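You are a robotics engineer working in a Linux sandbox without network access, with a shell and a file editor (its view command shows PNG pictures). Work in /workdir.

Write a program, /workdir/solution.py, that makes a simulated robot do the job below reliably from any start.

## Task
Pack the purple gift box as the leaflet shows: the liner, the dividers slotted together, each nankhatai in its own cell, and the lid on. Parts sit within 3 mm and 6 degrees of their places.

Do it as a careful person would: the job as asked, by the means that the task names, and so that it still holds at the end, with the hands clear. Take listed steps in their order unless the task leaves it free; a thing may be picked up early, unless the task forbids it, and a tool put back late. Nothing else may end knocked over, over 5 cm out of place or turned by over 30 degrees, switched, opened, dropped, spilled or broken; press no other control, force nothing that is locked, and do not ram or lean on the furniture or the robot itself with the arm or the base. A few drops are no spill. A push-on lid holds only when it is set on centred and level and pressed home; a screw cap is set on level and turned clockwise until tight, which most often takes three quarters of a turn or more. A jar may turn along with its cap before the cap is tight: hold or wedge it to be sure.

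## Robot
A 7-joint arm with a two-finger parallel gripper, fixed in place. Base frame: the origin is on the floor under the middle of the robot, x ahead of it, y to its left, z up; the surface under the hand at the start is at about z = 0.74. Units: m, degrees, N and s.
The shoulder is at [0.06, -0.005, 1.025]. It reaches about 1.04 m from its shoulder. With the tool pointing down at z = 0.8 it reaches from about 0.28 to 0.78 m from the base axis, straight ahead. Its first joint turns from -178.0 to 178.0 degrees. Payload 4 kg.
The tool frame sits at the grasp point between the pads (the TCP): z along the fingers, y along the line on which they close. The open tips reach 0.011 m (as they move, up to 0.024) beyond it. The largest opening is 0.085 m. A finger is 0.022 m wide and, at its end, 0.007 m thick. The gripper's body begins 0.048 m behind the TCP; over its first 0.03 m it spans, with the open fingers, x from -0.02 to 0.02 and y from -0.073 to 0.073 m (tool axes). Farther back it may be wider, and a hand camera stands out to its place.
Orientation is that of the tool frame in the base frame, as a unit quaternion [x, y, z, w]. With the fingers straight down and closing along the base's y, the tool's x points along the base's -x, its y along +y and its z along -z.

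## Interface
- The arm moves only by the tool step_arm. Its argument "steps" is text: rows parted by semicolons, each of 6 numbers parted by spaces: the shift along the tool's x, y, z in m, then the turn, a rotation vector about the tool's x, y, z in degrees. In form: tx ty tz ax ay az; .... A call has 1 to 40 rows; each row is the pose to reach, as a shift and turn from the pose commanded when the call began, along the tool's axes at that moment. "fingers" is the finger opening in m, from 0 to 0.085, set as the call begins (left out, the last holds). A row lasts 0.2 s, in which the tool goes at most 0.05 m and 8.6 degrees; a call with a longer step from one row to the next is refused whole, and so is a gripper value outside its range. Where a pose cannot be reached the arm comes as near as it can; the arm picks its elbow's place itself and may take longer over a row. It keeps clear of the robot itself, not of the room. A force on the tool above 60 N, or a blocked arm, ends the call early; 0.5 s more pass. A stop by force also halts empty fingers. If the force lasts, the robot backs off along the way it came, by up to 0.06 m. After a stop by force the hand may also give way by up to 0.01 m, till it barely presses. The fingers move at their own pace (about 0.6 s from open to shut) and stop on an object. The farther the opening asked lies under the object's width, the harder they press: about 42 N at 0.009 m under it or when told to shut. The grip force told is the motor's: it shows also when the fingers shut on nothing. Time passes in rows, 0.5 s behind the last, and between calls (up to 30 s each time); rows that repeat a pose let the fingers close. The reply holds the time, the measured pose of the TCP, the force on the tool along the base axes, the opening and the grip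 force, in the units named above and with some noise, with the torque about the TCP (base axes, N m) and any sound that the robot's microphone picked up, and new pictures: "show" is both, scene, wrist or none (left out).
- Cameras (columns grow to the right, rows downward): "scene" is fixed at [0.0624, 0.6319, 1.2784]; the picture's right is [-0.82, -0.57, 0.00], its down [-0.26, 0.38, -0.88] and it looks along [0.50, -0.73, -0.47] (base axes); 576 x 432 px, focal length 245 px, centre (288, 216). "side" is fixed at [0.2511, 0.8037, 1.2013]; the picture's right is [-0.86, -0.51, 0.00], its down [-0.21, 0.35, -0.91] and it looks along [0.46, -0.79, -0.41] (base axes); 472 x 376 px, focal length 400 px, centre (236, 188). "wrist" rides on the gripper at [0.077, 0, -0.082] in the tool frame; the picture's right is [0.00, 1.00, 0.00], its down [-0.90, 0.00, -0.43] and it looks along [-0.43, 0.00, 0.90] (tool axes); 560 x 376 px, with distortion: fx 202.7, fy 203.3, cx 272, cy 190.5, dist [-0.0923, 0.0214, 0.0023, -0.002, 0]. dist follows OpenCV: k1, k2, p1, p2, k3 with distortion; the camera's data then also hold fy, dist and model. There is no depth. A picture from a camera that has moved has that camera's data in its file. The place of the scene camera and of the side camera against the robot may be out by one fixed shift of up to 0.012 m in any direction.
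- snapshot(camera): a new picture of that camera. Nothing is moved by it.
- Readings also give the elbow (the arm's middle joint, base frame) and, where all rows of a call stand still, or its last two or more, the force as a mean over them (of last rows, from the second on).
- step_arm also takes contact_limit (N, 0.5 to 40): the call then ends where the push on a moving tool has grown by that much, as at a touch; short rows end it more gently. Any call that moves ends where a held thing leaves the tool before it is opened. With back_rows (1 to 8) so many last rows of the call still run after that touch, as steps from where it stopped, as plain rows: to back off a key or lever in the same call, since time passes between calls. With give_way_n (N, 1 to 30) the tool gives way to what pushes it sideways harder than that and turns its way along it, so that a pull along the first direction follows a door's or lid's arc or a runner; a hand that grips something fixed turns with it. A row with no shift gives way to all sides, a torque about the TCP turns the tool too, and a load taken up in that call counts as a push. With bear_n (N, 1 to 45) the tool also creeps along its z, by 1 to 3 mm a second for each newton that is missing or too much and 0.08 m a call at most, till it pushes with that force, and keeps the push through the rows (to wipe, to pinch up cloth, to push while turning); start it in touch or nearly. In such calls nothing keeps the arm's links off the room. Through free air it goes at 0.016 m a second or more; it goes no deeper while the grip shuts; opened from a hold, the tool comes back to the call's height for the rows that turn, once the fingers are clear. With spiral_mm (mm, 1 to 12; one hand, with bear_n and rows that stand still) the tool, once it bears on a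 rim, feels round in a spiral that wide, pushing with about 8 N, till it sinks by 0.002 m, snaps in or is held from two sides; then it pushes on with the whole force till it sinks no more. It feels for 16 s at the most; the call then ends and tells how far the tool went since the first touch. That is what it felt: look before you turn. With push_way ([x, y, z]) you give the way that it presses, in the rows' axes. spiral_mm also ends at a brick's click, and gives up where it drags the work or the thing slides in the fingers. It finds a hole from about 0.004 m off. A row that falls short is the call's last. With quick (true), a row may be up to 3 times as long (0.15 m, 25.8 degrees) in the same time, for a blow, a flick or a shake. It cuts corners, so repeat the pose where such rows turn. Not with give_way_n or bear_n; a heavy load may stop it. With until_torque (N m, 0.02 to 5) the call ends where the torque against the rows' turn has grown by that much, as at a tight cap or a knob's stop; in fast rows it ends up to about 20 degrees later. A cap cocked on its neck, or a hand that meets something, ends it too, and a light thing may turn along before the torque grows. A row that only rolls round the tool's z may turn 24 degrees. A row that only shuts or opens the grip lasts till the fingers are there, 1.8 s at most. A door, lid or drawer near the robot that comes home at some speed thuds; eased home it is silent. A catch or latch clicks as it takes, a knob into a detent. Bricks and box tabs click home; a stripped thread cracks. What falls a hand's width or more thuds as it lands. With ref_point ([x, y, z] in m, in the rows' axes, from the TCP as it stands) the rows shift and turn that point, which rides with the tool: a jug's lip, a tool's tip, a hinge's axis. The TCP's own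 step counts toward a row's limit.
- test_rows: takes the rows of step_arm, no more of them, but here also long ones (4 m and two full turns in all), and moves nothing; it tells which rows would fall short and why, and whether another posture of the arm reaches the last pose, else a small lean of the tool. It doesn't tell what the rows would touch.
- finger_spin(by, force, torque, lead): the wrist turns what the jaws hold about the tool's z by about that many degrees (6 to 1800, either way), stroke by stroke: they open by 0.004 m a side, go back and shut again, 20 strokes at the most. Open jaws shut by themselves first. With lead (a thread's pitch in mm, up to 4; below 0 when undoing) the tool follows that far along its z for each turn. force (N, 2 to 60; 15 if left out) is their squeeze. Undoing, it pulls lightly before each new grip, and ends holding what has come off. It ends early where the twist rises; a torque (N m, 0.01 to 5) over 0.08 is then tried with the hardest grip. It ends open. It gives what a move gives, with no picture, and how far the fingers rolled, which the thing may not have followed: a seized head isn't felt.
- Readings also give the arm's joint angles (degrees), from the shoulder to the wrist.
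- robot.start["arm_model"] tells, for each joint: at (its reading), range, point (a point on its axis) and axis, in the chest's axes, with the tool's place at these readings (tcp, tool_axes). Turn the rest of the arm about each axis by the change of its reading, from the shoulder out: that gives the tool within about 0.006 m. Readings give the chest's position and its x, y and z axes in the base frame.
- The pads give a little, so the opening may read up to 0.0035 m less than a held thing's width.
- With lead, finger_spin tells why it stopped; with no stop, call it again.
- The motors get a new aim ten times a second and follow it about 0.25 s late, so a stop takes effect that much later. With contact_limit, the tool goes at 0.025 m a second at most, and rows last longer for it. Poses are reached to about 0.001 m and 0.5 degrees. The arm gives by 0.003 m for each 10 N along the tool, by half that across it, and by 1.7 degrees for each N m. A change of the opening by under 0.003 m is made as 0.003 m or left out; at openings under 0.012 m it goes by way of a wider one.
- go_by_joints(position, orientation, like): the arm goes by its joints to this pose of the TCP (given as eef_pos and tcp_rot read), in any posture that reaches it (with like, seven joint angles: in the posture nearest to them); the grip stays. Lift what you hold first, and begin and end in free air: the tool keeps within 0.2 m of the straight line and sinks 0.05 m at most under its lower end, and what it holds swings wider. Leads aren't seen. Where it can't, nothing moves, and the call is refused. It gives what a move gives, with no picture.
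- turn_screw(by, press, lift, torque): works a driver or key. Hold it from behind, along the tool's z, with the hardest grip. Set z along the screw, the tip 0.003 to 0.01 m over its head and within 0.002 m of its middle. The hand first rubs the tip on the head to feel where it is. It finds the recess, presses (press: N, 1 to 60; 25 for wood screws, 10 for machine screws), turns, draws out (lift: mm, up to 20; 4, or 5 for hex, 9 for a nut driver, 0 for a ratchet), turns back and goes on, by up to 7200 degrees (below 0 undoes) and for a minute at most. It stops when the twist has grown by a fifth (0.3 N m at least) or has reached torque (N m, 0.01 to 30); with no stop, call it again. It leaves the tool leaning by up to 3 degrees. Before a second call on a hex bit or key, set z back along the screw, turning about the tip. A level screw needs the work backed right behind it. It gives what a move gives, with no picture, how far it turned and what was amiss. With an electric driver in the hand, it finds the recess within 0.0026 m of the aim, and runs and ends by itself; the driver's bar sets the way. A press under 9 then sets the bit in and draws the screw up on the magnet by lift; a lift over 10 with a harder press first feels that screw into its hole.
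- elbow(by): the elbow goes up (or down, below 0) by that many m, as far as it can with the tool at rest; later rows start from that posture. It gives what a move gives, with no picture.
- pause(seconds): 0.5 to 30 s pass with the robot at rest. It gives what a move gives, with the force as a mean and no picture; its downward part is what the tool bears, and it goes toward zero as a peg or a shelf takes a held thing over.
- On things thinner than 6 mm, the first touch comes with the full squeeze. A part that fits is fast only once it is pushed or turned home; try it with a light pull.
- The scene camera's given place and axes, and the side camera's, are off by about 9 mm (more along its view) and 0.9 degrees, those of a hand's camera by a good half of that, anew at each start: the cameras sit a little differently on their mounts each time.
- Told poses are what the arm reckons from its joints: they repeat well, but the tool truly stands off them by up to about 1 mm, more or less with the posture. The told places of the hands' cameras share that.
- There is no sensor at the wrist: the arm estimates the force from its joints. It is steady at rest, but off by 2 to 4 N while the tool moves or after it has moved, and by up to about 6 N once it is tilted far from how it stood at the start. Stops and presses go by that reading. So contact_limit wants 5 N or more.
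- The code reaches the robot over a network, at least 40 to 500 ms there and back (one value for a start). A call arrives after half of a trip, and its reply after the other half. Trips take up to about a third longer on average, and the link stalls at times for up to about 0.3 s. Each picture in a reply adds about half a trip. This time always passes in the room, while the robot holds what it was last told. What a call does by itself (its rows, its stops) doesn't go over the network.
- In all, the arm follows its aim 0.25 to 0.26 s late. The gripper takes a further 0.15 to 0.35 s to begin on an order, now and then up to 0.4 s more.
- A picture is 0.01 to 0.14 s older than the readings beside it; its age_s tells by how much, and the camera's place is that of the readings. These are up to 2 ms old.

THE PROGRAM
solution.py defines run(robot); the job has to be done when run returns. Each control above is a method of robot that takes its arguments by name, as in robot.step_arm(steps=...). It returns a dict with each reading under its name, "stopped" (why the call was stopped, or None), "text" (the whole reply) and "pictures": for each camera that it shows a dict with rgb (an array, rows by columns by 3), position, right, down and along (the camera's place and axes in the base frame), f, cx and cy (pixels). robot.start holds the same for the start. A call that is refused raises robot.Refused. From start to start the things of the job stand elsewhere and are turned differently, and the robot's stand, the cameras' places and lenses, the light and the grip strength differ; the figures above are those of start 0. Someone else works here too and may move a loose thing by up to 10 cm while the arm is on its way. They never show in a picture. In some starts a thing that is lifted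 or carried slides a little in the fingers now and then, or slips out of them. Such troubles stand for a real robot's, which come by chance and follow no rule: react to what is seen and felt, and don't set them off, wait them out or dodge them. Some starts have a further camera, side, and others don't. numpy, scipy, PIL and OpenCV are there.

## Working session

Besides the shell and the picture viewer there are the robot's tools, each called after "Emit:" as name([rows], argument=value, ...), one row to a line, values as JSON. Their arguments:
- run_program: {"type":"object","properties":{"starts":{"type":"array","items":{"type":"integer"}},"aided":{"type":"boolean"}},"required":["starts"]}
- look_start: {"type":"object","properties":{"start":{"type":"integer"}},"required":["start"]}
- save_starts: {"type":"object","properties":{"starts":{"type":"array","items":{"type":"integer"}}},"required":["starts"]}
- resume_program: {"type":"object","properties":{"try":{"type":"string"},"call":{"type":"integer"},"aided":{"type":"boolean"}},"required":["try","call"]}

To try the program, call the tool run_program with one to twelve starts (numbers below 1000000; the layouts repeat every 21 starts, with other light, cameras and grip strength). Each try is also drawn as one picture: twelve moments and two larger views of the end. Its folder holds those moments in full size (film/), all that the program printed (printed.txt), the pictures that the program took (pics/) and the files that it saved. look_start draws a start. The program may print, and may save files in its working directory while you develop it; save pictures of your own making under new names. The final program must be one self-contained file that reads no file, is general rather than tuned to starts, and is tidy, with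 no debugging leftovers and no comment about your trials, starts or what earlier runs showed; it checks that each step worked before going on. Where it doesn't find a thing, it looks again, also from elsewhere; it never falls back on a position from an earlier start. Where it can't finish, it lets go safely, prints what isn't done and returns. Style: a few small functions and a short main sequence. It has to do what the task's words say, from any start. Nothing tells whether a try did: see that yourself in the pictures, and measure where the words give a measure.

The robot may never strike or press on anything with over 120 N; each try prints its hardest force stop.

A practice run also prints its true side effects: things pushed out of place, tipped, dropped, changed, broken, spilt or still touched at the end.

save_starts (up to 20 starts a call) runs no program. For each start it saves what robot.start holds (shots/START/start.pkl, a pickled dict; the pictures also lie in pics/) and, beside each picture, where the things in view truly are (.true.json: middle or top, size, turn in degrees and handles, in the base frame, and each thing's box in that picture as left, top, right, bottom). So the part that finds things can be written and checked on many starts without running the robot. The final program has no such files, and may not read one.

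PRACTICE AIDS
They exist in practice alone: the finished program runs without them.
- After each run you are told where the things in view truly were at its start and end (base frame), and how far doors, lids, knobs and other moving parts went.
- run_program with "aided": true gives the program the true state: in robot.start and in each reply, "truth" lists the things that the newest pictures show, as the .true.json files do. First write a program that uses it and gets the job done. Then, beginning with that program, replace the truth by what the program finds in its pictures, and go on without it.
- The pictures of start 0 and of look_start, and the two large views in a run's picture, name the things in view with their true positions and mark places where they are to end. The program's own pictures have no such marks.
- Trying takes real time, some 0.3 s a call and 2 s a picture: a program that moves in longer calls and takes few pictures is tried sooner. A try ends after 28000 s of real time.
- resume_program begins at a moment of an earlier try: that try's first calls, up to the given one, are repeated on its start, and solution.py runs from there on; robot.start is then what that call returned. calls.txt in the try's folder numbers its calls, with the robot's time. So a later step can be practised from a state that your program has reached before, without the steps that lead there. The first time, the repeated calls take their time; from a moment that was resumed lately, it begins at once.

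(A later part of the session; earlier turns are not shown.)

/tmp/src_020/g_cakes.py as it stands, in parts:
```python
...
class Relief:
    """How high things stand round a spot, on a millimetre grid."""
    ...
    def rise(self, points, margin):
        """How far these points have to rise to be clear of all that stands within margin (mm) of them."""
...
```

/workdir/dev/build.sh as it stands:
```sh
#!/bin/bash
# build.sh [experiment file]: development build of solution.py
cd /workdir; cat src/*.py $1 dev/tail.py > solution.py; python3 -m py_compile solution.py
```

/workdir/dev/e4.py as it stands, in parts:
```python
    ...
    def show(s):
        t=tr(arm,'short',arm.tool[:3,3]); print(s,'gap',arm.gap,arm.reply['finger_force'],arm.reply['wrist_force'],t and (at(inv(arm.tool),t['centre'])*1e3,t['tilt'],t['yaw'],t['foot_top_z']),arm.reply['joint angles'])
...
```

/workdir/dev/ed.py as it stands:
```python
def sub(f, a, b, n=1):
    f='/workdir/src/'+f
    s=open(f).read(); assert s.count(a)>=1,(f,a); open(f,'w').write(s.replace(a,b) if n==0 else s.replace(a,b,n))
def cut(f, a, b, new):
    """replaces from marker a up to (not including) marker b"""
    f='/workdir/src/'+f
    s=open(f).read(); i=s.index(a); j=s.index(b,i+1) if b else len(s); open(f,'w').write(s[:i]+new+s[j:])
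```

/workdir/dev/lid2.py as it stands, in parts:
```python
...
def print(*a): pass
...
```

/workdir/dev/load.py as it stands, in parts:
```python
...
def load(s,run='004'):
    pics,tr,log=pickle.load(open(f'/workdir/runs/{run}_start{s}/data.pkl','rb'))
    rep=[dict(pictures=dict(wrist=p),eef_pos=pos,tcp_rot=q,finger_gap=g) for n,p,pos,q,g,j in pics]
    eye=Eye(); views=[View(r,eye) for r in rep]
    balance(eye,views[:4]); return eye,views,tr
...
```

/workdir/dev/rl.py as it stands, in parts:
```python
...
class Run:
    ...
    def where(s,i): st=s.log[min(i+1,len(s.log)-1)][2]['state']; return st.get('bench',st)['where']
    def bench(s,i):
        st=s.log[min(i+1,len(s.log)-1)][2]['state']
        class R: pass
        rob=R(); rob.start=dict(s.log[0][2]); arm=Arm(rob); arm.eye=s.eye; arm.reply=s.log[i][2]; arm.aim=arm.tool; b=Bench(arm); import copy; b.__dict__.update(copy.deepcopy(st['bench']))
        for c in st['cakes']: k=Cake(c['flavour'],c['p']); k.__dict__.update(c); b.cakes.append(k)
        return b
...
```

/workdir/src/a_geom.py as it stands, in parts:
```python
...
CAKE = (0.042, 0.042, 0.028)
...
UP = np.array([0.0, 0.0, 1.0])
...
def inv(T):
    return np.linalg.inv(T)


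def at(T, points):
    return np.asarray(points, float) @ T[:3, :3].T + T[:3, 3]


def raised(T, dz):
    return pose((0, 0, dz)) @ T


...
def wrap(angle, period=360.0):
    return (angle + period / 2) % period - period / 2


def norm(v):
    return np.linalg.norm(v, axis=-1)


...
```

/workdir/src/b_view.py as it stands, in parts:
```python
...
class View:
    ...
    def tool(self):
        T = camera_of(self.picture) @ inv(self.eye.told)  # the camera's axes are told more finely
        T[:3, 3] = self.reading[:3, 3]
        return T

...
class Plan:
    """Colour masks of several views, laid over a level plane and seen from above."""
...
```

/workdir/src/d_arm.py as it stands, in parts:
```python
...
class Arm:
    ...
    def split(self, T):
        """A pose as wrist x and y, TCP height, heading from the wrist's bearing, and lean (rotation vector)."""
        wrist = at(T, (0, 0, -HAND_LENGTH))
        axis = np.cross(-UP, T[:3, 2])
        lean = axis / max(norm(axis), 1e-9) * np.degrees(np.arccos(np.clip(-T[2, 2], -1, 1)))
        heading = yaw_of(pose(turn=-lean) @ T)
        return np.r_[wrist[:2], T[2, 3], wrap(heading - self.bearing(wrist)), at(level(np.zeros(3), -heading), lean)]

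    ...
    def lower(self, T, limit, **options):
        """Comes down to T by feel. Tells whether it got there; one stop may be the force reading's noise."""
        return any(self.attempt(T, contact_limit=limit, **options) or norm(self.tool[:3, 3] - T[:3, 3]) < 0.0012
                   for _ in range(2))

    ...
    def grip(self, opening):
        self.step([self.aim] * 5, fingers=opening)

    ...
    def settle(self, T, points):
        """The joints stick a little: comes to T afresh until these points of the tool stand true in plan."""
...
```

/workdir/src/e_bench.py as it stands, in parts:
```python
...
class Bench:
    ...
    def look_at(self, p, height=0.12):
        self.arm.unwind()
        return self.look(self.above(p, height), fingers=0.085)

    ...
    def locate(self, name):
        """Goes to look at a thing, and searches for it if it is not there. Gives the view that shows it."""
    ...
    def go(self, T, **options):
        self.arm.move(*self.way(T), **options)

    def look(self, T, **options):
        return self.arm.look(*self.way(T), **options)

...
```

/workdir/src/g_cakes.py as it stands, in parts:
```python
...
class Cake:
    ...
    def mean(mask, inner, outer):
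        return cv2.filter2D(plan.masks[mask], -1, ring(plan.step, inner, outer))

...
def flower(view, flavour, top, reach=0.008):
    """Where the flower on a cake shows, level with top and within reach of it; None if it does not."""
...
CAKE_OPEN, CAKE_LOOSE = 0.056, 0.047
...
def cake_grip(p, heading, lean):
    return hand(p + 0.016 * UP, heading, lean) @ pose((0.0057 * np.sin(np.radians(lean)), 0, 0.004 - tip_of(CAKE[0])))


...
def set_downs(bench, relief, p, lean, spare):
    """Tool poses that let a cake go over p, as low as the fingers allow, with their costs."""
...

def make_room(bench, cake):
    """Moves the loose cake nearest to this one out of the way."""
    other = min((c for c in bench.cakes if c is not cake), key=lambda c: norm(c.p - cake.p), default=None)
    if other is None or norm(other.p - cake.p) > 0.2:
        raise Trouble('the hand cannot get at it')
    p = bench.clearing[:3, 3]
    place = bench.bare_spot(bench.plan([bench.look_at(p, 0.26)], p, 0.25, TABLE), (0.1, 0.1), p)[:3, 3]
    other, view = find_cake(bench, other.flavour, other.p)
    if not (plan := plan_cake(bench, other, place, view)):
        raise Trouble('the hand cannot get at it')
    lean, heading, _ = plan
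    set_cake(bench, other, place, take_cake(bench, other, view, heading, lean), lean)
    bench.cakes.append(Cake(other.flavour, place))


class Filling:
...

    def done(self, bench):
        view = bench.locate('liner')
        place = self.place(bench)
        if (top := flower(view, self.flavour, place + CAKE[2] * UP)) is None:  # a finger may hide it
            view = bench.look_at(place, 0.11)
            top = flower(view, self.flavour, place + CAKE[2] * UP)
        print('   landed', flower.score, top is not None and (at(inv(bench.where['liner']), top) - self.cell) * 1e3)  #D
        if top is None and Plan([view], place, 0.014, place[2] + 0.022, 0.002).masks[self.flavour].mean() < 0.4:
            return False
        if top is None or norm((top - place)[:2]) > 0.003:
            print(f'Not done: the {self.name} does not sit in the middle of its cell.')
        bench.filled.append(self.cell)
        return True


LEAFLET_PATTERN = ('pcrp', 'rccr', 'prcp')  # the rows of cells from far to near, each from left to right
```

```bash
cd /workdir; cat > /tmp/l2.py <<'E'
import glob,re,numpy as np
v=[]
for d in sorted(glob.glob('runs/0*')):
    n=int(d.split('/')[1][:3])
    if n<33: continue
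    try: t=open(d+'/notes.txt').read()
    except: continue
    lean=drop=None
    for l in t.splitlines():
        m=re.search(r'plan \[\s*(\S+)\s+(\S+)\s+(\S+)\s+(\S+)',l)
        if m: lean=float(m[2]); head=float(m[4].rstrip(']'))
        m=re.search(r'  set \[.*\] (\S+)',l)
        if m: drop=float(m[1])
        m=re.search(r'\[(\d+)\]\s+landed (\S+) \[\s*(\S+)\s+(\S+)',l)
        if m: v.append((np.hypot(float(m[3]),float(m[4])),lean,drop,d,m[1]))
v.sort(reverse=True)
for x in v[:20]: print('%.2f %s %.1f %s %s'%x)
a=np.array([x[:3] for x in v],float)
for lo,hi in ((0,1),(1,9),(9,17),(17,25),(25,33),(33,41),(41,80)):
    s=a[(a[:,1]>=lo)&(a[:,1]<hi)]
    if len(s): print('lean',lo,hi,len(s),np.percentile(s[:,0],[50,90,100]).round(2),'drop',np.percentile(s[:,2],[10,50,90]).round(1))
for lo,hi in ((0,3),(3,5),(5,7),(7,9),(9,11),(11,13),(13,30)):
    s=a[(a[:,2]>=lo)&(a[:,2]<hi)]
    if len(s): print('drop',lo,hi,len(s),np.percentile(s[:,0],[50,90,100]).round(2))
E
python3 /tmp/l2.py
```

```text
3.01 0.0 6.2 runs/035_start164 263
2.79 60.0 12.1 runs/042_start168 184
2.51 44.0 13.4 runs/054_start326 214
2.50 12.0 14.2 runs/033_start147 143
2.12 0.0 13.2 runs/042_start182 171
2.02 32.0 11.0 runs/041_start169 316
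1.95 60.0 12.1 runs/043_start189 202
1.90 36.0 11.1 runs/052_start196 179
1.82 0.0 13.2 runs/041_start169 242
1.80 0.0 13.2 runs/052_start422 195
1.77 16.0 12.7 runs/054_start413 161
1.68 0.0 13.2 runs/042_start187 198
1.68 60.0 10.9 runs/054_start467 256
1.68 0.0 13.2 runs/041_start174 186
1.68 0.0 11.2 runs/054_start446 290
1.68 0.0 13.2 runs/042_start187 214
1.68 0.0 11.2 runs/052_start346 203
1.60 0.0 12.2 runs/035_start163 158
1.60 0.0 11.2 runs/042_start186 236
1.58 12.0 12.1 runs/041_start171 342
lean 0 1 663 [0.56 1.25 3.01] drop [ 7.2 11.2 13.2]
lean 1 9 123 [0.56 1.12 1.58] drop [ 8.6 12.2 14. ]
lean 9 17 41 [0.79 1.35 2.5 ] drop [10.2 12.7 12.9]
lean 17 25 14 [0.5  1.12 1.52] drop [10.1 10.5 12. ]
lean 25 33 10 [0.56 1.1  2.02] drop [10.  10.9 11. ]
lean 33 41 5 [0.35 1.54 1.9 ] drop [10.5 11.1 11.1]
lean 41 80 26 [0.73 1.81 2.79] drop [10.9 12.1 13.4]
drop 5 7 38 [0.56 1.25 3.01]
drop 7 9 104 [0.5  1.03 1.52]
drop 9 11 116 [0.56 1.05 2.02]
drop 11 13 367 [0.56 1.25 2.79]
drop 13 30 257 [0.56 1.25 2.51]
```

```bash
cd /workdir; cat dev/ed.py; cat dev/mk.py; cat dev/e14.py; grep -n "== pistachio" runs/054_start{446,351,326,413,467,431}/notes.txt | grep "row 1, column 1"; cat dev/an.py
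```

```text
def sub(f, a, b, n=1):
    f='/workdir/src/'+f
    s=open(f).read(); assert s.count(a)>=1,(f,a); open(f,'w').write(s.replace(a,b) if n==0 else s.replace(a,b,n))
def cut(f, a, b, new):
    """replaces from marker a up to (not including) marker b"""
    f='/workdir/src/'+f
    s=open(f).read(); i=s.index(a); j=s.index(b,i+1) if b else len(s); open(f,'w').write(s[:i]+new+s[j:])
# mk.py RUN CALL experiment.py : builds solution.py with the state of that moment inlined (development only)
import sys,pickle,glob,base64,subprocess
d=glob.glob(f'/workdir/runs/{sys.argv[1]}')[0]; log=pickle.load(open(d+'/log.pkl','rb')); i=int(sys.argv[2])
st=dict(log[min(i+1,len(log)-1)][2]['state']); st['arm_model']=log[0][2].get('arm_model') or log[0][2]['state']['arm_model']
blob=base64.b64encode(pickle.dumps(st)).decode()
open('/tmp/exp.py','w').write(f'''
def restore(robot):
    import pickle,base64
    st=pickle.loads(base64.b64decode("{blob}"))
    robot.start['arm_model']=st['arm_model']; robot.log[0][2]['arm_model']=st['arm_model']
    arm=Arm(robot); bench=Bench(arm); arm.eye.__dict__.update(st['eye']); bench.__dict__.update(st['bench']); arm.load=st['load']; arm.left_at=st.get('left_at',arm.aim)
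    for c in st['cakes']: k=Cake(c['flavour'],c['p']); k.__dict__.update(c); bench.cakes.append(k)
    return arm,bench
'''+open(sys.argv[3]).read())
subprocess.run(['/workdir/dev/build.sh','/tmp/exp.py'])
_insert = insert
_dropped = {}
def insert(bench, part, held, seat):
    arm = bench.arm
    if isinstance(part, Lid) and _dropped.get(id(part), 0) < 4:
        _dropped[id(part)] = _dropped.get(id(part), 0) + 1
        rng = np.random.default_rng(int(abs(arm.tool[0, 3] * 1e6)))
        hover = raised(bench.where[part.base] @ seat, part.entry + 0.018) @ inv(held)
        hover = arm.in_reach(pose(at(level(np.zeros(3), yaw_of(hover)), part.aside(held))) @ hover, REACH + 0.01)
        poses = [arm.aim]
        for T in bench.way(hover): poses += arm.between(poses[-1], T, 0.045)
        poses = poses[1:] + [poses[-1]] * 3; k = rng.integers(0, (len(poses) - 1) * _dropped[id(part)] // 4 + 1)
        gap = arm.gap; arm.load = arm.load[:0]
        if k: arm.step(poses[:k])
        arm.step(poses[k:k + 3], fingers=gap + 0.008)
        arm.left_at = arm.aim
        print('DROP', k, len(poses))
        raise Trouble('dropped on purpose')
    return _insert(bench, part, held, seat)
Bench.whim = lambda self: self.dice.uniform(0, 8) * (self.failures > 4)
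runs/054_start446/notes.txt:101:[102] == pistachio nankhatai in row 1, column 1
runs/054_start351/notes.txt:122:[138] == pistachio nankhatai in row 1, column 1
runs/054_start326/notes.txt:120:[139] == pistachio nankhatai in row 1, column 1
runs/054_start413/notes.txt:102:[105] == pistachio nankhatai in row 1, column 1
runs/054_start467/notes.txt:101:[102] == pistachio nankhatai in row 1, column 1
runs/054_start431/notes.txt:102:[108] == pistachio nankhatai in row 1, column 1
import sys,glob,re
for d in sorted(glob.glob(f'/workdir/runs/{sys.argv[1]}*')):
    print('#####',d[14:]); cur=''
    for l in open(d+'/notes.txt'):
        l=l.rstrip(); nums=[float(x) for x in re.findall(r'-?\d+\.\d*(?:e-?\d+)?',l)]; show=False
        if '==' in l: cur=l; continue
        if any(k in l for k in('STOP','TROUBLE','CRASH','False','None','NOT DONE','Stopped','inf','NOTE')): show=True
        elif ' held ' in l: show=nums[0]<0.6 or max(map(abs,nums[1:]))>1.3
        elif ' true? ' in l: show=nums[0]<0.7 or max(map(abs,nums[1:]))>1.0
        elif ' track ' in l: show=0<nums[0]<0.45 or max(map(abs,nums[1:]))>(16 if 'lid' in l else 2.0)
        elif ' take ' in l: show=nums[0]<0.5 or max(map(abs,nums[1:4]))>3.5
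        elif 'in hand' in l: show=max(map(abs,nums[1:4]))>1.5 or nums[0]<0.68
        elif 'landed' in l: show=max(map(abs,nums[1:3]))>1.9 or nums[0]<0.68
        elif ' cake [' in l: show=((nums[0]-nums[3])**2+(nums[1]-nums[4])**2)**.5>0.012
        elif 'placed ' in l: show=nums[0]<0.5 or max(map(abs,nums[1:4]))>1.8
        elif '  divider 0' in l: show=nums[1]-nums[2]<6 or nums[1]<33
        if show:
            if cur: print(cur); cur=''
            print(re.sub(r' +',' ',re.sub(r'; the commanded pose[^|]*\|','',l))[:190])
```

```bash
cd /workdir; cp -r src /tmp/src_054; python3 - <<'E'
exec(open('/workdir/dev/ed.py').read())
sub('g_cakes.py','''def make_room(bench, cake):''','''def centre_cake(bench, cake, place):
    """Closes the fingers round the dome of a cake in its cell, until one of them has pushed it to the middle."""
    arm, top, relief = bench.arm, cake.p + CAKE[2] * UP, Relief(bench, place)
    across = np.degrees(np.arctan2(top[1] - place[1], top[0] - place[0])) + 90
    options = [(cost + 0.4 * lean + abs(wrap(heading - across, 180)), heading, lean, drop)
               for lean in range(0, 41, 4) for cost, heading, drop in set_downs(bench, relief, place, lean, 0)]
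    if options:
        _, heading, lean, drop = min(options)
        T = raised(cake_grip(place, heading, lean), drop)
        print('   CENTRE', (top - place) * 1e3, wrap(heading - across, 180), lean, drop * 1e3)  #D
        bench.go(raised(T, 0.016), fingers=CAKE_LOOSE)
        arm.settle(raised(T, 0.012), np.zeros((1, 3)))
        if arm.lower(raised(arm.aim, -0.012), 6):
            for opening in np.arange(0.0435, 0.028, -0.0035):
                top = flower(arm.look(fingers=opening, rest=5), cake.flavour, top)
                print('   pushed', opening, arm.gap, arm.reply['finger_force'], top is not None and (at(inv(arm.tool), top) * 1e3, (top - place) * 1e3))  #D
                if top is None or abs(at(inv(arm.tool), top)[1]) < 0.002 or arm.reply['finger_force'] > 1.5:
                    break
        arm.grip(CAKE_LOOSE)
        arm.rise(0.03, pace=0.02)


def make_room(bench, cake):''')
cut('g_cakes.py','''    def done(self, bench):
        view = bench.locate('liner')''','''LEAFLET_PATTERN''','''    def inspect(self, bench):
        """Whether the cell has its cake, and where in it the cake's middle is; None if that does not show."""
        view = bench.locate('liner')
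        place = self.place(bench)
        if (top := flower(view, self.flavour, place + CAKE[2] * UP)) is None:  # a finger may hide it
            view = bench.look_at(place, 0.11)
            top = flower(view, self.flavour, place + CAKE[2] * UP)
        print('   landed', flower.score, top is not None and (at(inv(bench.where['liner']), top) - self.cell) * 1e3)  #D
        if top is None:
            return Plan([view], place, 0.014, place[2] + 0.022, 0.002).masks[self.flavour].mean() > 0.4, None
        return True, at(inv(bench.where['liner']), top) - CAKE[2] * UP

    def done(self, bench):
        filled, middle = self.inspect(bench)
        for _ in range(2):
            if middle is not None and norm(middle - self.cell) > 0.0023:
                bench.filled.append(middle)
                centre_cake(bench, Cake(self.flavour, at(bench.where['liner'], middle)), self.place(bench))
                bench.filled.pop()
                filled, middle = self.inspect(bench)
        if filled:
            bench.filled.append(self.cell)
            if middle is None or norm(middle - self.cell) > 0.003:
                print(f'Not done: the {self.name} does not sit in the middle of its cell.')
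        return filled


''')
E
cat > dev/e15.py <<'E'
_set_cake = set_cake
def set_cake(bench, cake, place, held, lean):
    rng = np.random.default_rng(int(abs(bench.arm.tool[0, 3] * 1e6)))
    a = rng.uniform(0, 2 * np.pi)
    if norm(place - bench.where['liner'][:3, 3]) < 0.12:
        place = place + 0.0031 * np.array((np.cos(a), np.sin(a), 0))
    return _set_cake(bench, cake, place, held, lean)
E
dev/build.sh dev/e15.py
```

```text
(no output)
```

Emit:
run_program(starts=[0,326,351,164])

```text
start 0: the program ran to its end; ended at 493 s after 253 calls; force stops 0; side effects: none; picture: runs/055_start0/film.png
truly, at the start (base frame, m): gift box middle [0.728, -0.001, 0.748], turned -85.0 degrees; gold liner middle [0.55, -0.29, 0.752], turned -87.0 degrees; long divider middle [0.608, -0.007, 0.755], turned -90.0 degrees; long divider middle [0.582, -0.007, 0.755], turned -90.0 degrees; short divider middle [0.556, -0.007, 0.755], turned -90.0 degrees; short divider middle [0.53, -0.006, 0.755], turned -90.0 degrees; short divider middle [0.504, -0.006, 0.755], turned -90.0 degrees; pistachio nankhatai middle [0.98, 0.367, 0.754], turned 56.0 degrees; pistachio nankhatai middle [0.677, 0.327, 0.758], turned 120.0 degrees; pistachio nankhatai middle [0.761, 0.335, 0.758], turned -176.0 degrees; pistachio nankhatai middle [0.639, 0.432, 0.754], turned -171.0 degrees; rose nankhatai middle [0.584, 0.26, 0.758], turned -90.0 degrees; rose nankhatai middle [0.652, 0.26, 0.758], turned -90.0 degrees; rose nankhatai middle [0.728, 0.173, 0.758], turned -35.0 degrees; rose nankhatai middle [0.889, 0.313, 0.754], turned -59.0 degrees; cocoa nankhatai middle [0.58, 0.334, 0.758], turned 20.0 degrees
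truly, at the end (base frame, m): gift box middle [0.728, -0.001, 0.748], turned -85.0 degrees; gold liner middle [0.728, -0.001, 0.756], turned -85.0 degrees; long divider middle [0.755, 0.002, 0.753], turned 95.0 degrees; long divider middle [0.702, -0.003, 0.753], turned 94.0 degrees; short divider middle [0.728, -0.001, 0.753], turned -175.0 degrees; short divider middle [0.732, -0.052, 0.753], turned -175.0 degrees; short divider middle [0.725, 0.051, 0.753], turned -175.0 degrees; pistachio nankhatai middle [0.775, 0.085, 0.758], turned 84.0 degrees; pistachio nankhatai middle [0.68, -0.083, 0.758], turned 82.0 degrees; pistachio nankhatai middle [0.788, -0.077, 0.758], turned 118.0 degrees; pistachio nankhatai middle [0.671, 0.07, 0.758], turned 155.0 degrees; rose nankhatai middle [0.584, 0.26, 0.758], turned -90.0 degrees; rose nankhatai middle [0.652, 0.26, 0.758], turned -90.0 degrees; rose nankhatai middle [0.728, 0.173, 0.758], turned -35.0 degrees; rose nankhatai middle [0.534, -0.322, 0.754], turned -68.0 degrees; cocoa nankhatai middle [0.58, 0.334, 0.758], turned 20.0 degrees

start 326: the program ran to its end; ended at 1506 s after 658 calls; force stops 0; side effects: none; picture: runs/055_start326/film.png
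truly, at the start (base frame, m): gift box middle [0.744, -0.145, 0.748], turned -90.0 degrees; gold liner middle [0.573, -0.434, 0.752], turned -92.0 degrees; long divider middle [0.605, -0.158, 0.755], turned -82.0 degrees; long divider middle [0.579, -0.161, 0.755], turned -82.0 degrees; short divider middle [0.553, -0.165, 0.755], turned -82.0 degrees; short divider middle [0.527, -0.169, 0.755], turned -82.0 degrees; short divider middle [0.502, -0.172, 0.755], turned -82.0 degrees; pistachio nankhatai middle [0.643, 0.295, 0.754], turned -71.0 degrees; pistachio nankhatai middle [0.575, 0.042, 0.758], turned -175.0 degrees; pistachio nankhatai middle [0.981, 0.194, 0.754], turned 159.0 degrees; pistachio nankhatai middle [0.745, 0.182, 0.758], turned 93.0 degrees; rose nankhatai middle [0.492, 0.033, 0.754], turned -100.0 degrees; rose nankhatai middle [0.652, 0.11, 0.758], turned -90.0 degrees; rose nankhatai middle [0.72, 0.11, 0.758], turned -90.0 degrees; rose nankhatai middle [0.587, 0.134, 0.758], turned -79.0 degrees; cocoa nankhatai middle [0.49, 0.143, 0.754], turned 56.0 degrees
truly, at the end (base frame, m): gift box middle [0.744, -0.144, 0.748], turned -90.0 degrees; gold liner middle [0.745, -0.144, 0.756], turned -90.0 degrees; long divider middle [0.771, -0.144, 0.753], turned 90.0 degrees; long divider middle [0.719, -0.144, 0.753], turned -90.0 degrees; short divider middle [0.744, -0.145, 0.753], turned 0.0 degrees; short divider middle [0.745, -0.196, 0.753], turned 0.0 degrees; short divider middle [0.745, -0.092, 0.753], turned 0.0 degrees; pistachio nankhatai middle [0.691, -0.068, 0.758], turned -101.0 degrees; pistachio nankhatai middle [0.692, -0.22, 0.758], turned 164.0 degrees; pistachio nankhatai middle [0.8, -0.065, 0.758], turned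 -169.0 degrees; pistachio nankhatai middle [0.793, -0.223, 0.758], turned 34.0 degrees; rose nankhatai middle [0.693, -0.119, 0.758], turned -104.0 degrees; rose nankhatai middle [0.746, -0.067, 0.758], turned -102.0 degrees; rose nankhatai middle [0.8, -0.169, 0.758], turned -117.0 degrees; rose nankhatai middle [0.743, -0.224, 0.758], turned -156.0 degrees; cocoa nankhatai middle [0.691, -0.17, 0.758], turned 34.0 degrees

start 351: the program ran to its end; ended at 1308 s after 659 calls; force stops 0; side effects: none; picture: runs/055_start351/film.png
truly, at the start (base frame, m): gift box middle [0.7, -0.093, 0.748], turned -93.0 degrees; gold liner middle [0.507, -0.402, 0.752], turned -87.0 degrees; long divider middle [0.556, -0.113, 0.755], turned -93.0 degrees; long divider middle [0.53, -0.111, 0.755], turned -93.0 degrees; short divider middle [0.504, -0.11, 0.755], turned -93.0 degrees; short divider middle [0.478, -0.108, 0.755], turned -93.0 degrees; short divider middle [0.452, -0.107, 0.755], turned -93.0 degrees; pistachio nankhatai middle [0.519, 0.323, 0.754], turned 88.0 degrees; pistachio nankhatai middle [0.653, 0.221, 0.758], turned -75.0 degrees; pistachio nankhatai middle [0.811, 0.263, 0.754], turned 70.0 degrees; pistachio nankhatai middle [0.618, 0.337, 0.754], turned 137.0 degrees; rose nankhatai middle [0.536, 0.079, 0.758], turned 105.0 degrees; rose nankhatai middle [0.602, 0.16, 0.758], turned -90.0 degrees; rose nankhatai middle [0.45, 0.079, 0.754], turned 76.0 degrees; rose nankhatai middle [0.738, 0.16, 0.758], turned -90.0 degrees; cocoa nankhatai middle [0.446, 0.175, 0.754], turned -173.0 degrees
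truly, at the end (base frame, m): gift box middle [0.701, -0.093, 0.748], turned -93.0 degrees; gold liner middle [0.701, -0.092, 0.756], turned -93.0 degrees; long divider middle [0.727, -0.094, 0.753], turned 87.0 degrees; long divider middle [0.675, -0.091, 0.753], turned -93.0 degrees; short divider middle [0.701, -0.092, 0.753], turned -3.0 degrees; short divider middle [0.698, -0.144, 0.753], turned -3.0 degrees; short divider middle [0.704, -0.04, 0.753], turned -3.0 degrees; pistachio nankhatai middle [0.643, -0.168, 0.758], turned 37.0 degrees; pistachio nankhatai middle [0.656, -0.011, 0.758], turned -102.0 degrees; pistachio nankhatai middle [0.758, -0.016, 0.758], turned 94.0 degrees; pistachio nankhatai middle [0.747, -0.174, 0.758], turned 84.0 degrees; rose nankhatai middle [0.695, -0.172, 0.758], turned 78.0 degrees; rose nankhatai middle [0.708, -0.014, 0.758], turned -109.0 degrees; rose nankhatai middle [0.651, -0.065, 0.758], turned 59.0 degrees; rose nankhatai middle [0.753, -0.119, 0.758], turned -105.0 degrees; cocoa nankhatai middle [0.649, -0.116, 0.758], turned 160.0 degrees

start 164: the program ran to its end; ended at 1086 s after 577 calls; force stops 0; side effects: none; picture: runs/055_start164/film.png
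truly, at the start (base frame, m): gift box middle [0.638, 0.032, 0.748], turned -101.0 degrees; gold liner middle [0.471, -0.233, 0.752], turned -98.0 degrees; long divider middle [0.502, 0.052, 0.755], turned -87.0 degrees; long divider middle [0.476, 0.05, 0.755], turned -87.0 degrees; short divider middle [0.45, 0.049, 0.755], turned -87.0 degrees; short divider middle [0.424, 0.047, 0.755], turned -87.0 degrees; short divider middle [0.398, 0.045, 0.755], turned -87.0 degrees; pistachio nankhatai middle [0.484, 0.38, 0.758], turned -90.0 degrees; pistachio nankhatai middle [0.56, 0.535, 0.754], turned -81.0 degrees; pistachio nankhatai middle [0.484, 0.491, 0.754], turned 120.0 degrees; pistachio nankhatai middle [0.483, 0.24, 0.758], turned -174.0 degrees; rose nankhatai middle [0.484, 0.31, 0.758], turned -90.0 degrees; rose nankhatai middle [0.552, 0.31, 0.758], turned -90.0 degrees; rose nankhatai middle [0.609, 0.351, 0.758], turned -4.0 degrees; rose nankhatai middle [0.691, 0.251, 0.758], turned -179.0 degrees; cocoa nankhatai middle [0.393, 0.251, 0.754], turned -115.0 degrees
truly, at the end (base frame, m): gift box middle [0.638, 0.032, 0.748], turned -101.0 degrees; gold liner middle [0.638, 0.032, 0.756], turned -101.0 degrees; long divider middle [0.663, 0.027, 0.753], turned -101.0 degrees; long divider middle [0.612, 0.037, 0.753], turned -101.0 degrees; short divider middle [0.638, 0.033, 0.753], turned 169.0 degrees; short divider middle [0.628, -0.019, 0.753], turned 169.0 degrees; short divider middle [0.648, 0.083, 0.753], turned 169.0 degrees; pistachio nankhatai middle [0.603, 0.119, 0.758], turned -113.0 degrees; pistachio nankhatai middle [0.706, 0.097, 0.758], turned -108.0 degrees; pistachio nankhatai middle [0.673, -0.053, 0.758], turned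 59.0 degrees; pistachio nankhatai middle [0.574, -0.033, 0.758], turned 159.0 degrees; rose nankhatai middle [0.594, 0.066, 0.758], turned -131.0 degrees; rose nankhatai middle [0.624, -0.044, 0.758], turned -135.0 degrees; rose nankhatai middle [0.651, 0.108, 0.758], turned 24.0 degrees; rose nankhatai middle [0.685, -0.002, 0.758], turned 148.0 degrees; cocoa nankhatai middle [0.581, 0.017, 0.758], turned -163.0 degrees
```

```bash
cd /workdir; tail -3 runs/055_start0/notes.txt | cut -c1-900; grep -h "CENTRE\|pushed\|landed\|Not done\|TROUBLE\|STOP" runs/055_start0/notes.txt runs/055_start326/notes.txt | cut -c1-150 | head -90
```

```text
[251]    STOP None |  [1.5, -0.5, -0.7] [-29.484 -29.173  28.73 ]
[251] Stopped, as the arm stopped short: out of reach. Not done: pistachio nankhatai in row 3, column 4; rose nankhatai in row 1, column 3; rose nankhatai in row 2, column 1; rose nankhatai in row 2, column 4; rose nankhatai in row 3, column 2; cocoa nankhatai in row 1, column 2; cocoa nankhatai in row 2, column 2; cocoa nankhatai in row 2, column 3; cocoa nankhatai in row 3, column 3; lid
[253] END
[124]    landed 0.8480895 [ 0.179  2.243 28.   ]
[140]    landed 0.88874304 [-3.07  -0.758 28.   ]
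[140]    CENTRE [ 1. -3. 28.] 1.132579918794363 0 13.248412888636429
[145]    pushed 0.0435 0.0432 0.0 (([ 0.144,  3.398, 19.305]), ([ 1.25, -3.  , 28.  ]))
[146]    pushed 0.039999999999999994 0.0405 0.0 (([ 0.144,  3.398, 19.305]), ([ 1.25, -3.  , 28.  ]))
[147]    pushed 0.03649999999999999 0.0364 0.1 (([ 0.144,  3.398, 19.305]), ([ 1.25, -3.  , 28.  ]))
[148]    pushed 0.03299999999999999 0.0332 0.1 (([ 0.144,  3.398, 19.305]), ([ 1.25, -3.  , 28.  ]))
[149]    pushed 0.029499999999999985 0.0292 0.2 (([-0.01 ,  2.771, 19.411]), ([ 1. , -2.5, 28. ]))
[152]    landed 0.87694037 [-2.572 -0.798 28.   ]
[152]    CENTRE [ 1.  -2.5 28. ] -2.23614860920145 0 13.24841617685879
[156]    pushed 0.0435 0.0432 0.1 (([-0.223,  2.319, 19.701]), ([ 1. , -2.5, 28. ]))
[157]    pushed 0.039999999999999994 0.0399 0.0 (([-0.223,  2.319, 19.701]), ([ 1. , -2.5, 28. ]))
[158]    pushed 0.03649999999999999 0.036 0.2 (([ 0.046,  2.308, 19.7  ]), ([ 1.25, -2.5 , 28.  ]))
[159]    pushed 0.03299999999999999 0.0332 0.1 (([-0.189,  2.224, 19.701]), ([ 1. , -2.5, 28. ]))
[160]    pushed 0.029499999999999985 0.0292 0.0 (([-0.189,  2.224, 19.701]), ([ 1. , -2.5, 28. ]))
[163]    landed 0.878152 [-2.552 -0.548 28.   ]
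[184]    landed 0.85829955 [-2.382 -1.565 28.   ]
[184]    CENTRE [ 1.75 -2.25 28.  ] -3.3085475803451914 4 13.980105187212375
[189]    pushed 0.0435 0.044 0.1 (([-0.255,  3.42 , 20.038]), ([ 2.25, -2.25, 28.  ]))
[190]    pushed 0.039999999999999994 0.0399 0.0 (([-0.114,  3.214, 20.048]), ([ 2.25, -2.  , 28.  ]))
[191]    pushed 0.03649999999999999 0.0367 0.0 (([-0.255,  3.42 , 20.038]), ([ 2.25, -2.25, 28.  ]))
[192]    pushed 0.03299999999999999 0.0328 0.1 (([-0.255,  3.42 , 20.038]), ([ 2.25, -2.25, 28.  ]))
[193]    pushed 0.029499999999999985 0.0299 0.1 (([-0.255,  3.42 , 20.038]), ([ 2.25, -2.25, 28.  ]))
[196]    landed 0.84042674 [-2.133 -1.586 28.   ]
[196]    CENTRE [ 1.75 -2.   28.  ] -6.629768776581557 4 13.980107268744433
[202]    pushed 0.0435 0.044 0.0 (([-0.499,  3.255, 20.214]), ([ 2.  , -2.25, 28.  ]))
[203]    pushed 0.039999999999999994 0.0399 0.1 (([-0.293,  3.397, 20.228]), ([ 2.25, -2.25, 28.  ]))
[204]    pushed 0.03649999999999999 0.0367 0.1 (([-0.293,  3.397, 20.228]), ([ 2.25, -2.25, 28.  ]))
[205]    pushed 0.03299999999999999 0.0328 0.1 (([-0.293,  3.397, 20.228]), ([ 2.25, -2.25, 28.  ]))
[206]    pushed 0.029499999999999985 0.0299 0.1 (([-0.293,  3.397, 20.228]), ([ 2.25, -2.25, 28.  ]))
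[209]    landed 0.86110467 [-2.382 -1.565 28.   ]
[250]    landed 0.89891946 [ 3.869 -1.812 28.   ]
[250]    CENTRE [ 1.5  4.  28. ] -4.9012512800774175 0 14.248421850261648
[251]    STOP None |  [1.5, -0.5, -0.7] [-29.484 -29.173  28.73 ]
[251] Stopped, as the arm stopped short: out of reach. Not done: pistachio nankhatai in row 3, column 4; rose nankhatai in row 1, column 3; rose nankh
[31]    STOP stopped in row 4: the held thing left the tool; the commanded pose is now the measured one |  [0.1, 1.9, -2.5] [-79.642  -7.046  29.   ]
[31] TROUBLE long divider: it slipped out of the fingers
[117]    STOP stopped in row 7: the held thing left the tool; the commanded pose is now the measured one |  [1.3, 0.5, -0.4] [-100.276    1.502   29.9
[117] TROUBLE short divider: it slipped out of the fingers
[192]    landed 0.8775304 [ 3.249  0.257 28.   ]
[192]    CENTRE [-0.25  3.25 28.  ] -4.51341976911101 0 13.248425890704405
[197]    pushed 0.0435 0.0432 0.0 (([-0.155, -2.875, 19.621]), ([-0.5 ,  3.25, 28.  ]))
[198]    pushed 0.039999999999999994 0.0404 0.0 (([-0.155, -3.125, 19.621]), ([-0.5,  3.5, 28. ]))
[199]    pushed 0.03649999999999999 0.0364 0.0 (([-0.005, -3.124, 19.621]), ([-0.25,  3.5 , 28.  ]))
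[200]    pushed 0.03299999999999999 0.0332 0.0 (([-0.155, -2.875, 19.621]), ([-0.5 ,  3.25, 28.  ]))
[201]    pushed 0.029499999999999985 0.0292 0.2 (([-0.257, -2.275, 19.821]), ([-0.5 ,  2.75, 28.  ]))
[204]    landed 0.84832156 [ 2.499  0.504 28.   ]
[204]    CENTRE [-0.5  2.5 28. ] 3.593479423313056 0 13.248427035244646
[208]    pushed 0.0435 0.0432 0.1 (([ 0.192, -2.283, 19.212]), ([-0.  ,  2.25, 28.  ]))
[209]    pushed 0.039999999999999994 0.0404 0.0 (([ 0.192, -2.283, 19.212]), ([-0.  ,  2.25, 28.  ]))
[210]    pushed 0.03649999999999999 0.0364 0.1 (([ 0.192, -2.283, 19.212]), ([-0.  ,  2.25, 28.  ]))
[211]    pushed 0.03299999999999999 0.0332 0.0 (([ 0.047, -2.322, 19.212]), ([-0.25,  2.25, 28.  ]))
[212]    pushed 0.029499999999999985 0.0292 0.6 (([-0.067, -1.318, 19.416]), ([-0.  ,  1.25, 28.  ]))
[215]    landed 0.85157377 [ 1.75   0.253 28.   ]
[236]    landed 0.82964265 [-2.254  2.246 28.   ]
[236]    CENTRE [-2.25 -2.25 28.  ] -0.10193194158921415 0 13.248452864487835
[240]    pushed 0.0435 0.0432 0.1 (([-0.322,  3.64 , 20.011]), ([-2.75, -2.25, 28.  ]))
[241]    pushed 0.039999999999999994 0.0404 0.1 (([-0.322,  3.64 , 20.011]), ([-2.75, -2.25, 28.  ]))
[242]    pushed 0.03649999999999999 0.0364 0.1 (([-0.322,  3.64 , 20.011]), ([-2.75, -2.25, 28.  ]))
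[243]    pushed 0.03299999999999999 0.0332 0.0 (([-0.322,  3.64 , 20.011]), ([-2.75, -2.25, 28.  ]))
[244]    pushed 0.029499999999999985 0.0292 0.5 (([-0.393,  2.863, 20.213]), ([-2.25, -1.75, 28.  ]))
[247]    landed 0.84278363 [-1.753  1.747 28.   ]
[247]    CENTRE [-1.75 -1.75 28.  ] -0.1081762518205096 0 13.24845566683641
[253]    pushed 0.0435 0.0432 0.0 (([-0.171,  2.505, 19.53 ]), ([-2.  , -1.75, 28.  ]))
[254]    pushed 0.039999999999999994 0.0404 0.0 (([-0.171,  2.505, 19.53 ]), ([-2.  , -1.75, 28.  ]))
[255]    pushed 0.03649999999999999 0.0364 0.1 (([-0.171,  2.505, 19.53 ]), ([-2.  , -1.75, 28.  ]))
[256]    pushed 0.03299999999999999 0.0332 0.1 (([-0.171,  2.505, 19.53 ]), ([-2.  , -1.75, 28.  ]))
[257]    pushed 0.029499999999999985 0.0292 0.0 (([-0.171,  2.504, 19.63 ]), ([-2.  , -1.75, 28.  ]))
[260]    landed 0.7645143 [-2.003  1.496 28.   ]
[280]    landed 0.8771574 [-1.257  3.247 28.   ]
[280]    CENTRE [-3.25 -1.25 28.  ] -6.1621110287744045 16 15.721558814391079
[284]    pushed 0.0435 0.0432 0.1 (([-2.629,  4.046, 22.367]), ([-3.75, -1.5 , 28.  ]))
[285]    pushed 0.039999999999999994 0.0404 0.0 (([-2.629,  4.046, 22.367]), ([-3.75, -1.5 , 28.  ]))
[286]    pushed 0.03649999999999999 0.0364 0.0 (([-2.629,  4.046, 22.367]), ([-3.75, -1.5 , 28.  ]))
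[287]    pushed 0.03299999999999999 0.0332 0.1 (([-2.629,  4.046, 22.367]), ([-3.75, -1.5 , 28.  ]))
[288]    pushed 0.029499999999999985 0.0292 0.1 (([-2.629,  4.046, 22.367]), ([-3.75, -1.5 , 28.  ]))
[291]    landed 0.8835579 [-1.256  3.248 28.   ]
[291]    CENTRE [-3.25 -1.25 28.  ] -6.140698641363031 16 15.72156208650799
[295]    pushed 0.0435 0.0432 0.1 (([-1.623,  3.896, 22.108]), ([-3.5 , -1.75, 28.  ]))
[296]    pushed 0.039999999999999994 0.0404 0.1 (([-1.623,  3.896, 22.108]), ([-3.5 , -1.75, 28.  ]))
[297]    pushed 0.03649999999999999 0.0364 0.0 (([-1.623,  3.896, 22.108]), ([-3.5 , -1.75, 28.  ]))
[298]    pushed 0.03299999999999999 0.0332 0.0 (([-1.623,  3.896, 22.108]), ([-3.5 , -1.75, 28.  ]))
[299]    pushed 0.029499999999999985 0.0292 0.1 (([-1.623,  3.896, 22.108]), ([-3.5 , -1.75, 28.  ]))
[302]    landed 0.87952185 [-1.256  3.248 28.   ]
[302] Not done: the pistachio nankhatai in row 3, column 1 does not sit in the middle of its cell.
[322]    landed 0.87131387 [ 1.008 -3.748 28.   ]
[322]    CENTRE [ 3.75  1.   28.  ] -0.04651728928593002 12 15.218131293624037
[327]    pushed 0.0435 0.0432 0.1 (([-1.872, -3.939, 21.28 ]), ([ 3.25,  1.25, 28.  ]))
[328]    pushed 0.039999999999999994 0.0404 0.1 (([-1.73 , -3.901, 21.309]), ([ 3.25,  1.  , 28.  ]))
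[329]    pushed 0.03649999999999999 0.0364 0.0 (([-1.75 , -3.901, 21.407]), ([ 3.25,  1.  , 28.  ]))
```

```bash
cd /workdir; cat dev/showlog.py | head -30; python3 dev/showlog.py 055_start0 243 253 | cut -c1-330; sed -n '/^\[209\] ==/,$p' runs/055_start0/notes.txt | cut -c1-170 | tail -32
```

```text
import pickle,sys,glob,numpy as np
from scipy.spatial.transform import Rotation as R
d=glob.glob(f'/workdir/runs/{sys.argv[1]}*')[0]; log=pickle.load(open(d+'/log.pkl','rb'))
a,b=int(sys.argv[2]),int(sys.argv[3])
for i in range(a,min(b+1,len(log))):
    n,k,o=log[i]; rows=k.get('steps','').split(';')
    print(i,n[:4],len(rows),' '.join('%.1f'%(float(v)*(1000 if j<3 else 1)) for j,v in enumerate(rows[-1].split())),{x:(round(v,4) if isinstance(v,float) else v) for x,v in k.items() if x not in('steps','show')},'t',o.get('time'),o.get('eef_pos'),'F',o.get('wrist_force'),'gap',o.get('finger_gap'),o.get('finger_force'),o['stopped'] or '', o.get('joint angles') if 'j' in sys.argv[4:] else '')
    if 't' in sys.argv[4:]: print('   ',o['text'].split('\ntime')[0][:400])
243 step 6 0.6 -0.2 -130.1 -0.0 -0.1 0.0 {} t 475.9 [0.6922, -0.0162, 0.8728] F [1.5, 0.7, -2.1] gap 0.0408 2.3  
244 step 5 -1.1 -1.9 133.9 -0.0 -0.0 0.0 {} t 477.6 [0.7657, 0.0735, 0.8056] F [0.3, 1.2, -0.8] gap 0.0408 2.0  
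245 step 4 -3.3 -0.1 1.9 -0.0 -0.0 -0.0 {} t 479.0 [0.7652, 0.0732, 0.802] F [0.5, 1.7, -2.5] gap 0.0408 1.9  
246 step 4 0.2 -0.2 0.2 -0.0 -0.0 -0.0 {} t 480.4 [0.7656, 0.0737, 0.8021] F [1.4, 1.4, -2.0] gap 0.0408 1.7  
247 step 2 -10.4 0.0 6.0 0.0 -0.0 -0.0 {'contact_limit': 6} t 481.6 [0.7658, 0.0737, 0.7897] F [1.4, 1.7, -1.0] gap 0.0408 2.6  
248 step 5 0.0 -0.0 0.0 0.0 -0.0 -0.0 {'fingers': 0.047} t 483.4 [0.7657, 0.0738, 0.7896] F [1.3, 1.7, -0.8] gap 0.0467 0.0  
249 step 3 26.0 -0.0 -15.0 0.0 -0.0 -0.0 {} t 484.6 [0.7655, 0.0738, 0.8196] F [1.0, 1.9, -3.0] gap 0.0467 0.1  
250 step 11 -10.6 -17.9 -125.7 -32.3 -37.3 38.4 {'fingers': 0.085} t 487.6 [0.6779, -0.0026, 0.8736] F [2.6, 1.4, 0.1] gap 0.0852 0.1  
251 step 7 68.1 -81.8 94.3 -4.5 -19.7 25.6 {'fingers': 0.047} t 489.8 [0.7442, 0.0515, 0.8373] F [1.5, -0.5, -0.7] gap 0.0473 0.1  
252 step 5 -0.0 0.0 -0.0 -0.0 0.0 0.0 {'fingers': 0.0593} t 491.8 [0.7443, 0.0511, 0.838] F [1.3, 0.3, -1.3] gap 0.0592 0.0  
253 step 2 -0.0 -0.0 0.0 -0.0 0.0 0.0 {} t 492.7 [0.7443, 0.0512, 0.838] F [1.3, 0.3, -1.3] gap 0.0592 0.2  
[209] == pistachio nankhatai in row 3, column 4
[210]    cake [0.972 0.364 0.74 ] [0.976 0.365 0.74 ] ((0.99999994), (1.0)) 0.85878783 [0.98  0.366 0.768]
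[210]    plan [inf]
[211]    bare 1.88 [ 0.534 -0.322  0.74 ] 87.0
[212]    cake [0.885 0.316 0.74 ] [0.886 0.314 0.74 ] ((0.99999994), (1.0)) 0.90876967 [0.888 0.313 0.768]
[212]    plan [ 13.328  32.     13.025 319.565]
[213]    again 0.9345512 [-0.25  0.    0.  ]
[217]    close 0.0408 0.0417 1.15
[218]    gap 0.0417 1.5 0.9231683 [ 0.254 -0.188  0.16 ]
[224]    settle 3 [[-0.39, -0.3]]
[225]    set [-0.891  0.199 28.648] 0.0
[228]    cake [0.973 0.365 0.74 ] [0.974 0.366 0.74 ] ((0.99999994), (1.0)) 0.8467786 [0.979 0.366 0.768]
[228]    plan [ 38.007  60.     22.01  409.565]
[229]    again 0.88944817 [ 0.   -0.25  0.  ]
[233]    close 0.0408 0.0411 0.05
[236]    close 0.0406 0.0411 0.0
[239]    close 0.0404 0.0408 2.1500000000000004
[240]    gap 0.0408 1.6 0.9024575 [-0.048  0.232 -0.08 ]
[242]    in hand 0.9015651 [0.065 0.543 0.115] 0.0408 2.4
[242]    shows 0.00 0.0
[242]    find liner 0.08
[242]    track liner 0.00 [0. 0. 0.] 0.00 0.0
[243]    in hand 0.9037687 [-0.03   0.705 -0.052] 0.0408 2.3
[243]    shows 1.00 0.4895941533754549
[246]    settle 1 [[0.37, 0.0]]
[247]    set [ 0.572  0.004 46.075] 16.87549684119083
[250]    track liner 1.00 [ 0.077  0.001 -0.   ] -0.02 0.0
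[250]    landed 0.89891946 [ 3.869 -1.812 28.   ]
[250]    CENTRE [ 1.5  4.  28. ] -4.9012512800774175 0 14.248421850261648
[251]    STOP None |  [1.5, -0.5, -0.7] [-29.484 -29.173  28.73 ]
[251] Stopped, as the arm stopped short: out of reach. Not done: pistachio nankhatai in row 3, column 4; rose nankhatai in row 1, column 3; rose nankhatai in row 2, colum
[253] END
```

```bash
cd /workdir; python3 dev/showlog.py 055_start0 249 251 j t | cut -c1-700; python3 - <<'E'
import pickle
log=pickle.load(open('/workdir/runs/055_start0/log.pkl','rb'))
print(log[251][1]['steps']); print(log[251][2]['text']); print(log[0][2]['arm_model']['range'])
E
grep -l "out of reach\|STOP None" runs/0[3-5]*/notes.txt | head -20; grep -c "STOP None" runs/0[3-5]*/notes.txt | grep -v ":0"
```

```text
249 step 3 26.0 -0.0 -15.0 0.0 -0.0 -0.0 {} t 484.6 [0.7655, 0.0738, 0.8196] F [1.0, 1.9, -3.0] gap 0.0467 0.1  [-12.7, 60.5, 2.0, 84.1, 87.3, -52.1, -42.3]
    time: 484.6
eef_pos: [0.7655, 0.0738, 0.8196]
tcp_rot: [0.787, 0.363, 0.452, -0.21]
wrist_force: [1.0, 1.9, -3.0]
ft_torque: [-0.02, -0.05, -0.11]
finger_gap: 0.0467
finger_force: 0.1
joint angles: [-12.7, 60.5, 2.0, 84.1, 87.3, -52.1, -42.3]
elbow: [0.4159, -0.086, 1.2321]
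joints allow a turn about the tool's z of: [130.0, -220.0]
chest position: [0.0, -0.0001, 1.0248]
chest axes: [[1.0, 0.0, 0.0
250 step 11 -10.6 -17.9 -125.7 -32.3 -37.3 38.4 {'fingers': 0.085} t 487.6 [0.6779, -0.0026, 0.8736] F [2.6, 1.4, 0.1] gap 0.0852 0.1  [31.8, 49.3, 58.3, 90.3, 119.6, -51.0, -134.7]
    time: 487.6
eef_pos: [0.6779, -0.0026, 0.8736]
tcp_rot: [0.984, 0.004, 0.175, -0.001]
wrist_force: [2.6, 1.4, 0.1]
mean force: [1.97, 0.74, -0.08]
ft_torque: [-0.24, 0.52, -0.17]
finger_gap: 0.0852
finger_force: 0.1
joint angles: [31.8, 49.3, 58.3, 90.3, 119.6, -51.0, -134.7]
elbow: [0.339, 0.1631, 1.2948]
joints allow a turn about the tool's z of: [40.0, -350.0]
chest position: [0.0, -0.0001, 1.0
251 step 7 68.1 -81.8 94.3 -4.5 -19.7 25.6 {'fingers': 0.047} t 489.8 [0.7442, 0.0515, 0.8373] F [1.5, -0.5, -0.7] gap 0.0473 0.1  [27.7, 80.2, 96.5, 50.1, 93.0, -96.1, -175.5]
    time: 489.8
eef_pos: [0.7442, 0.0515, 0.8373]
tcp_rot: [0.986, -0.162, 0.044, 0.006]
wrist_force: [1.5, -0.5, -0.7]
ft_torque: [0.13, 0.31, -0.2]
finger_gap: 0.0473
finger_force: 0.1
joint angles: [27.7, 80.2, 96.5, 50.1, 93.0, -96.1, -175.5]
elbow: [0.4339, 0.182, 1.0901]
out of reach, approached as far as the arm can: row 4 (row 4: joint 7 at its end (1 is at the shoulder); short by 0.007 m and 
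0.014041 -0.009077 0.015266 -1.484979 -4.005490 4.554885; 0.027363 -0.021452 0.030269 -2.714014 -7.996164 9.432298; 0.040493 -0.037482 0.045204 -3.650106 -11.954864 14.587763; 0.054034 -0.057363 0.060289 -4.263349 -15.862392 19.982976; 0.068634 -0.081131 0.075760 -4.529089 -19.697818 25.584125; 0.068113 -0.081796 0.094318 -4.529089 -19.697818 25.584125; 0.068113 -0.081796 0.094318 -4.529089 -19.697818 25.584125
time: 489.8
eef_pos: [0.7442, 0.0515, 0.8373]
tcp_rot: [0.986, -0.162, 0.044, 0.006]
wrist_force: [1.5, -0.5, -0.7]
ft_torque: [0.13, 0.31, -0.2]
finger_gap: 0.0473
finger_force: 0.1
joint angles: [27.7, 80.2, 96.5, 50.1, 93.0, -96.1, -175.5]
elbow: [0.4339, 0.182, 1.0901]
out of reach, approached as far as the arm can: row 4 (row 4: joint 7 at its end (1 is at the shoulder); short by 0.007 m and 2.0 degrees)
joints allow a turn about the tool's z of: [0.0, -350.0]
chest position: [0.0, -0.0001, 1.0248]
chest axes: [[1.0, 0.0, 0.0], [0.0, 1.0, 0.0], [0.0, 0.0, 1.0]]
[[-175.0, 175.0], [-126.0, 126.0], [-175.0, 175.0], [2.0, 145.0], [-175.0, 175.0], [-117.0, 117.0], [-175.0, 175.0]]
runs/053_start201/notes.txt
runs/053_start202/notes.txt
runs/053_start203/notes.txt
runs/053_start207/notes.txt
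runs/055_start0/notes.txt
runs/053_start201/notes.txt:3
runs/053_start202/notes.txt:3
runs/053_start203/notes.txt:6
runs/053_start207/notes.txt:3
runs/055_start0/notes.txt:1
```

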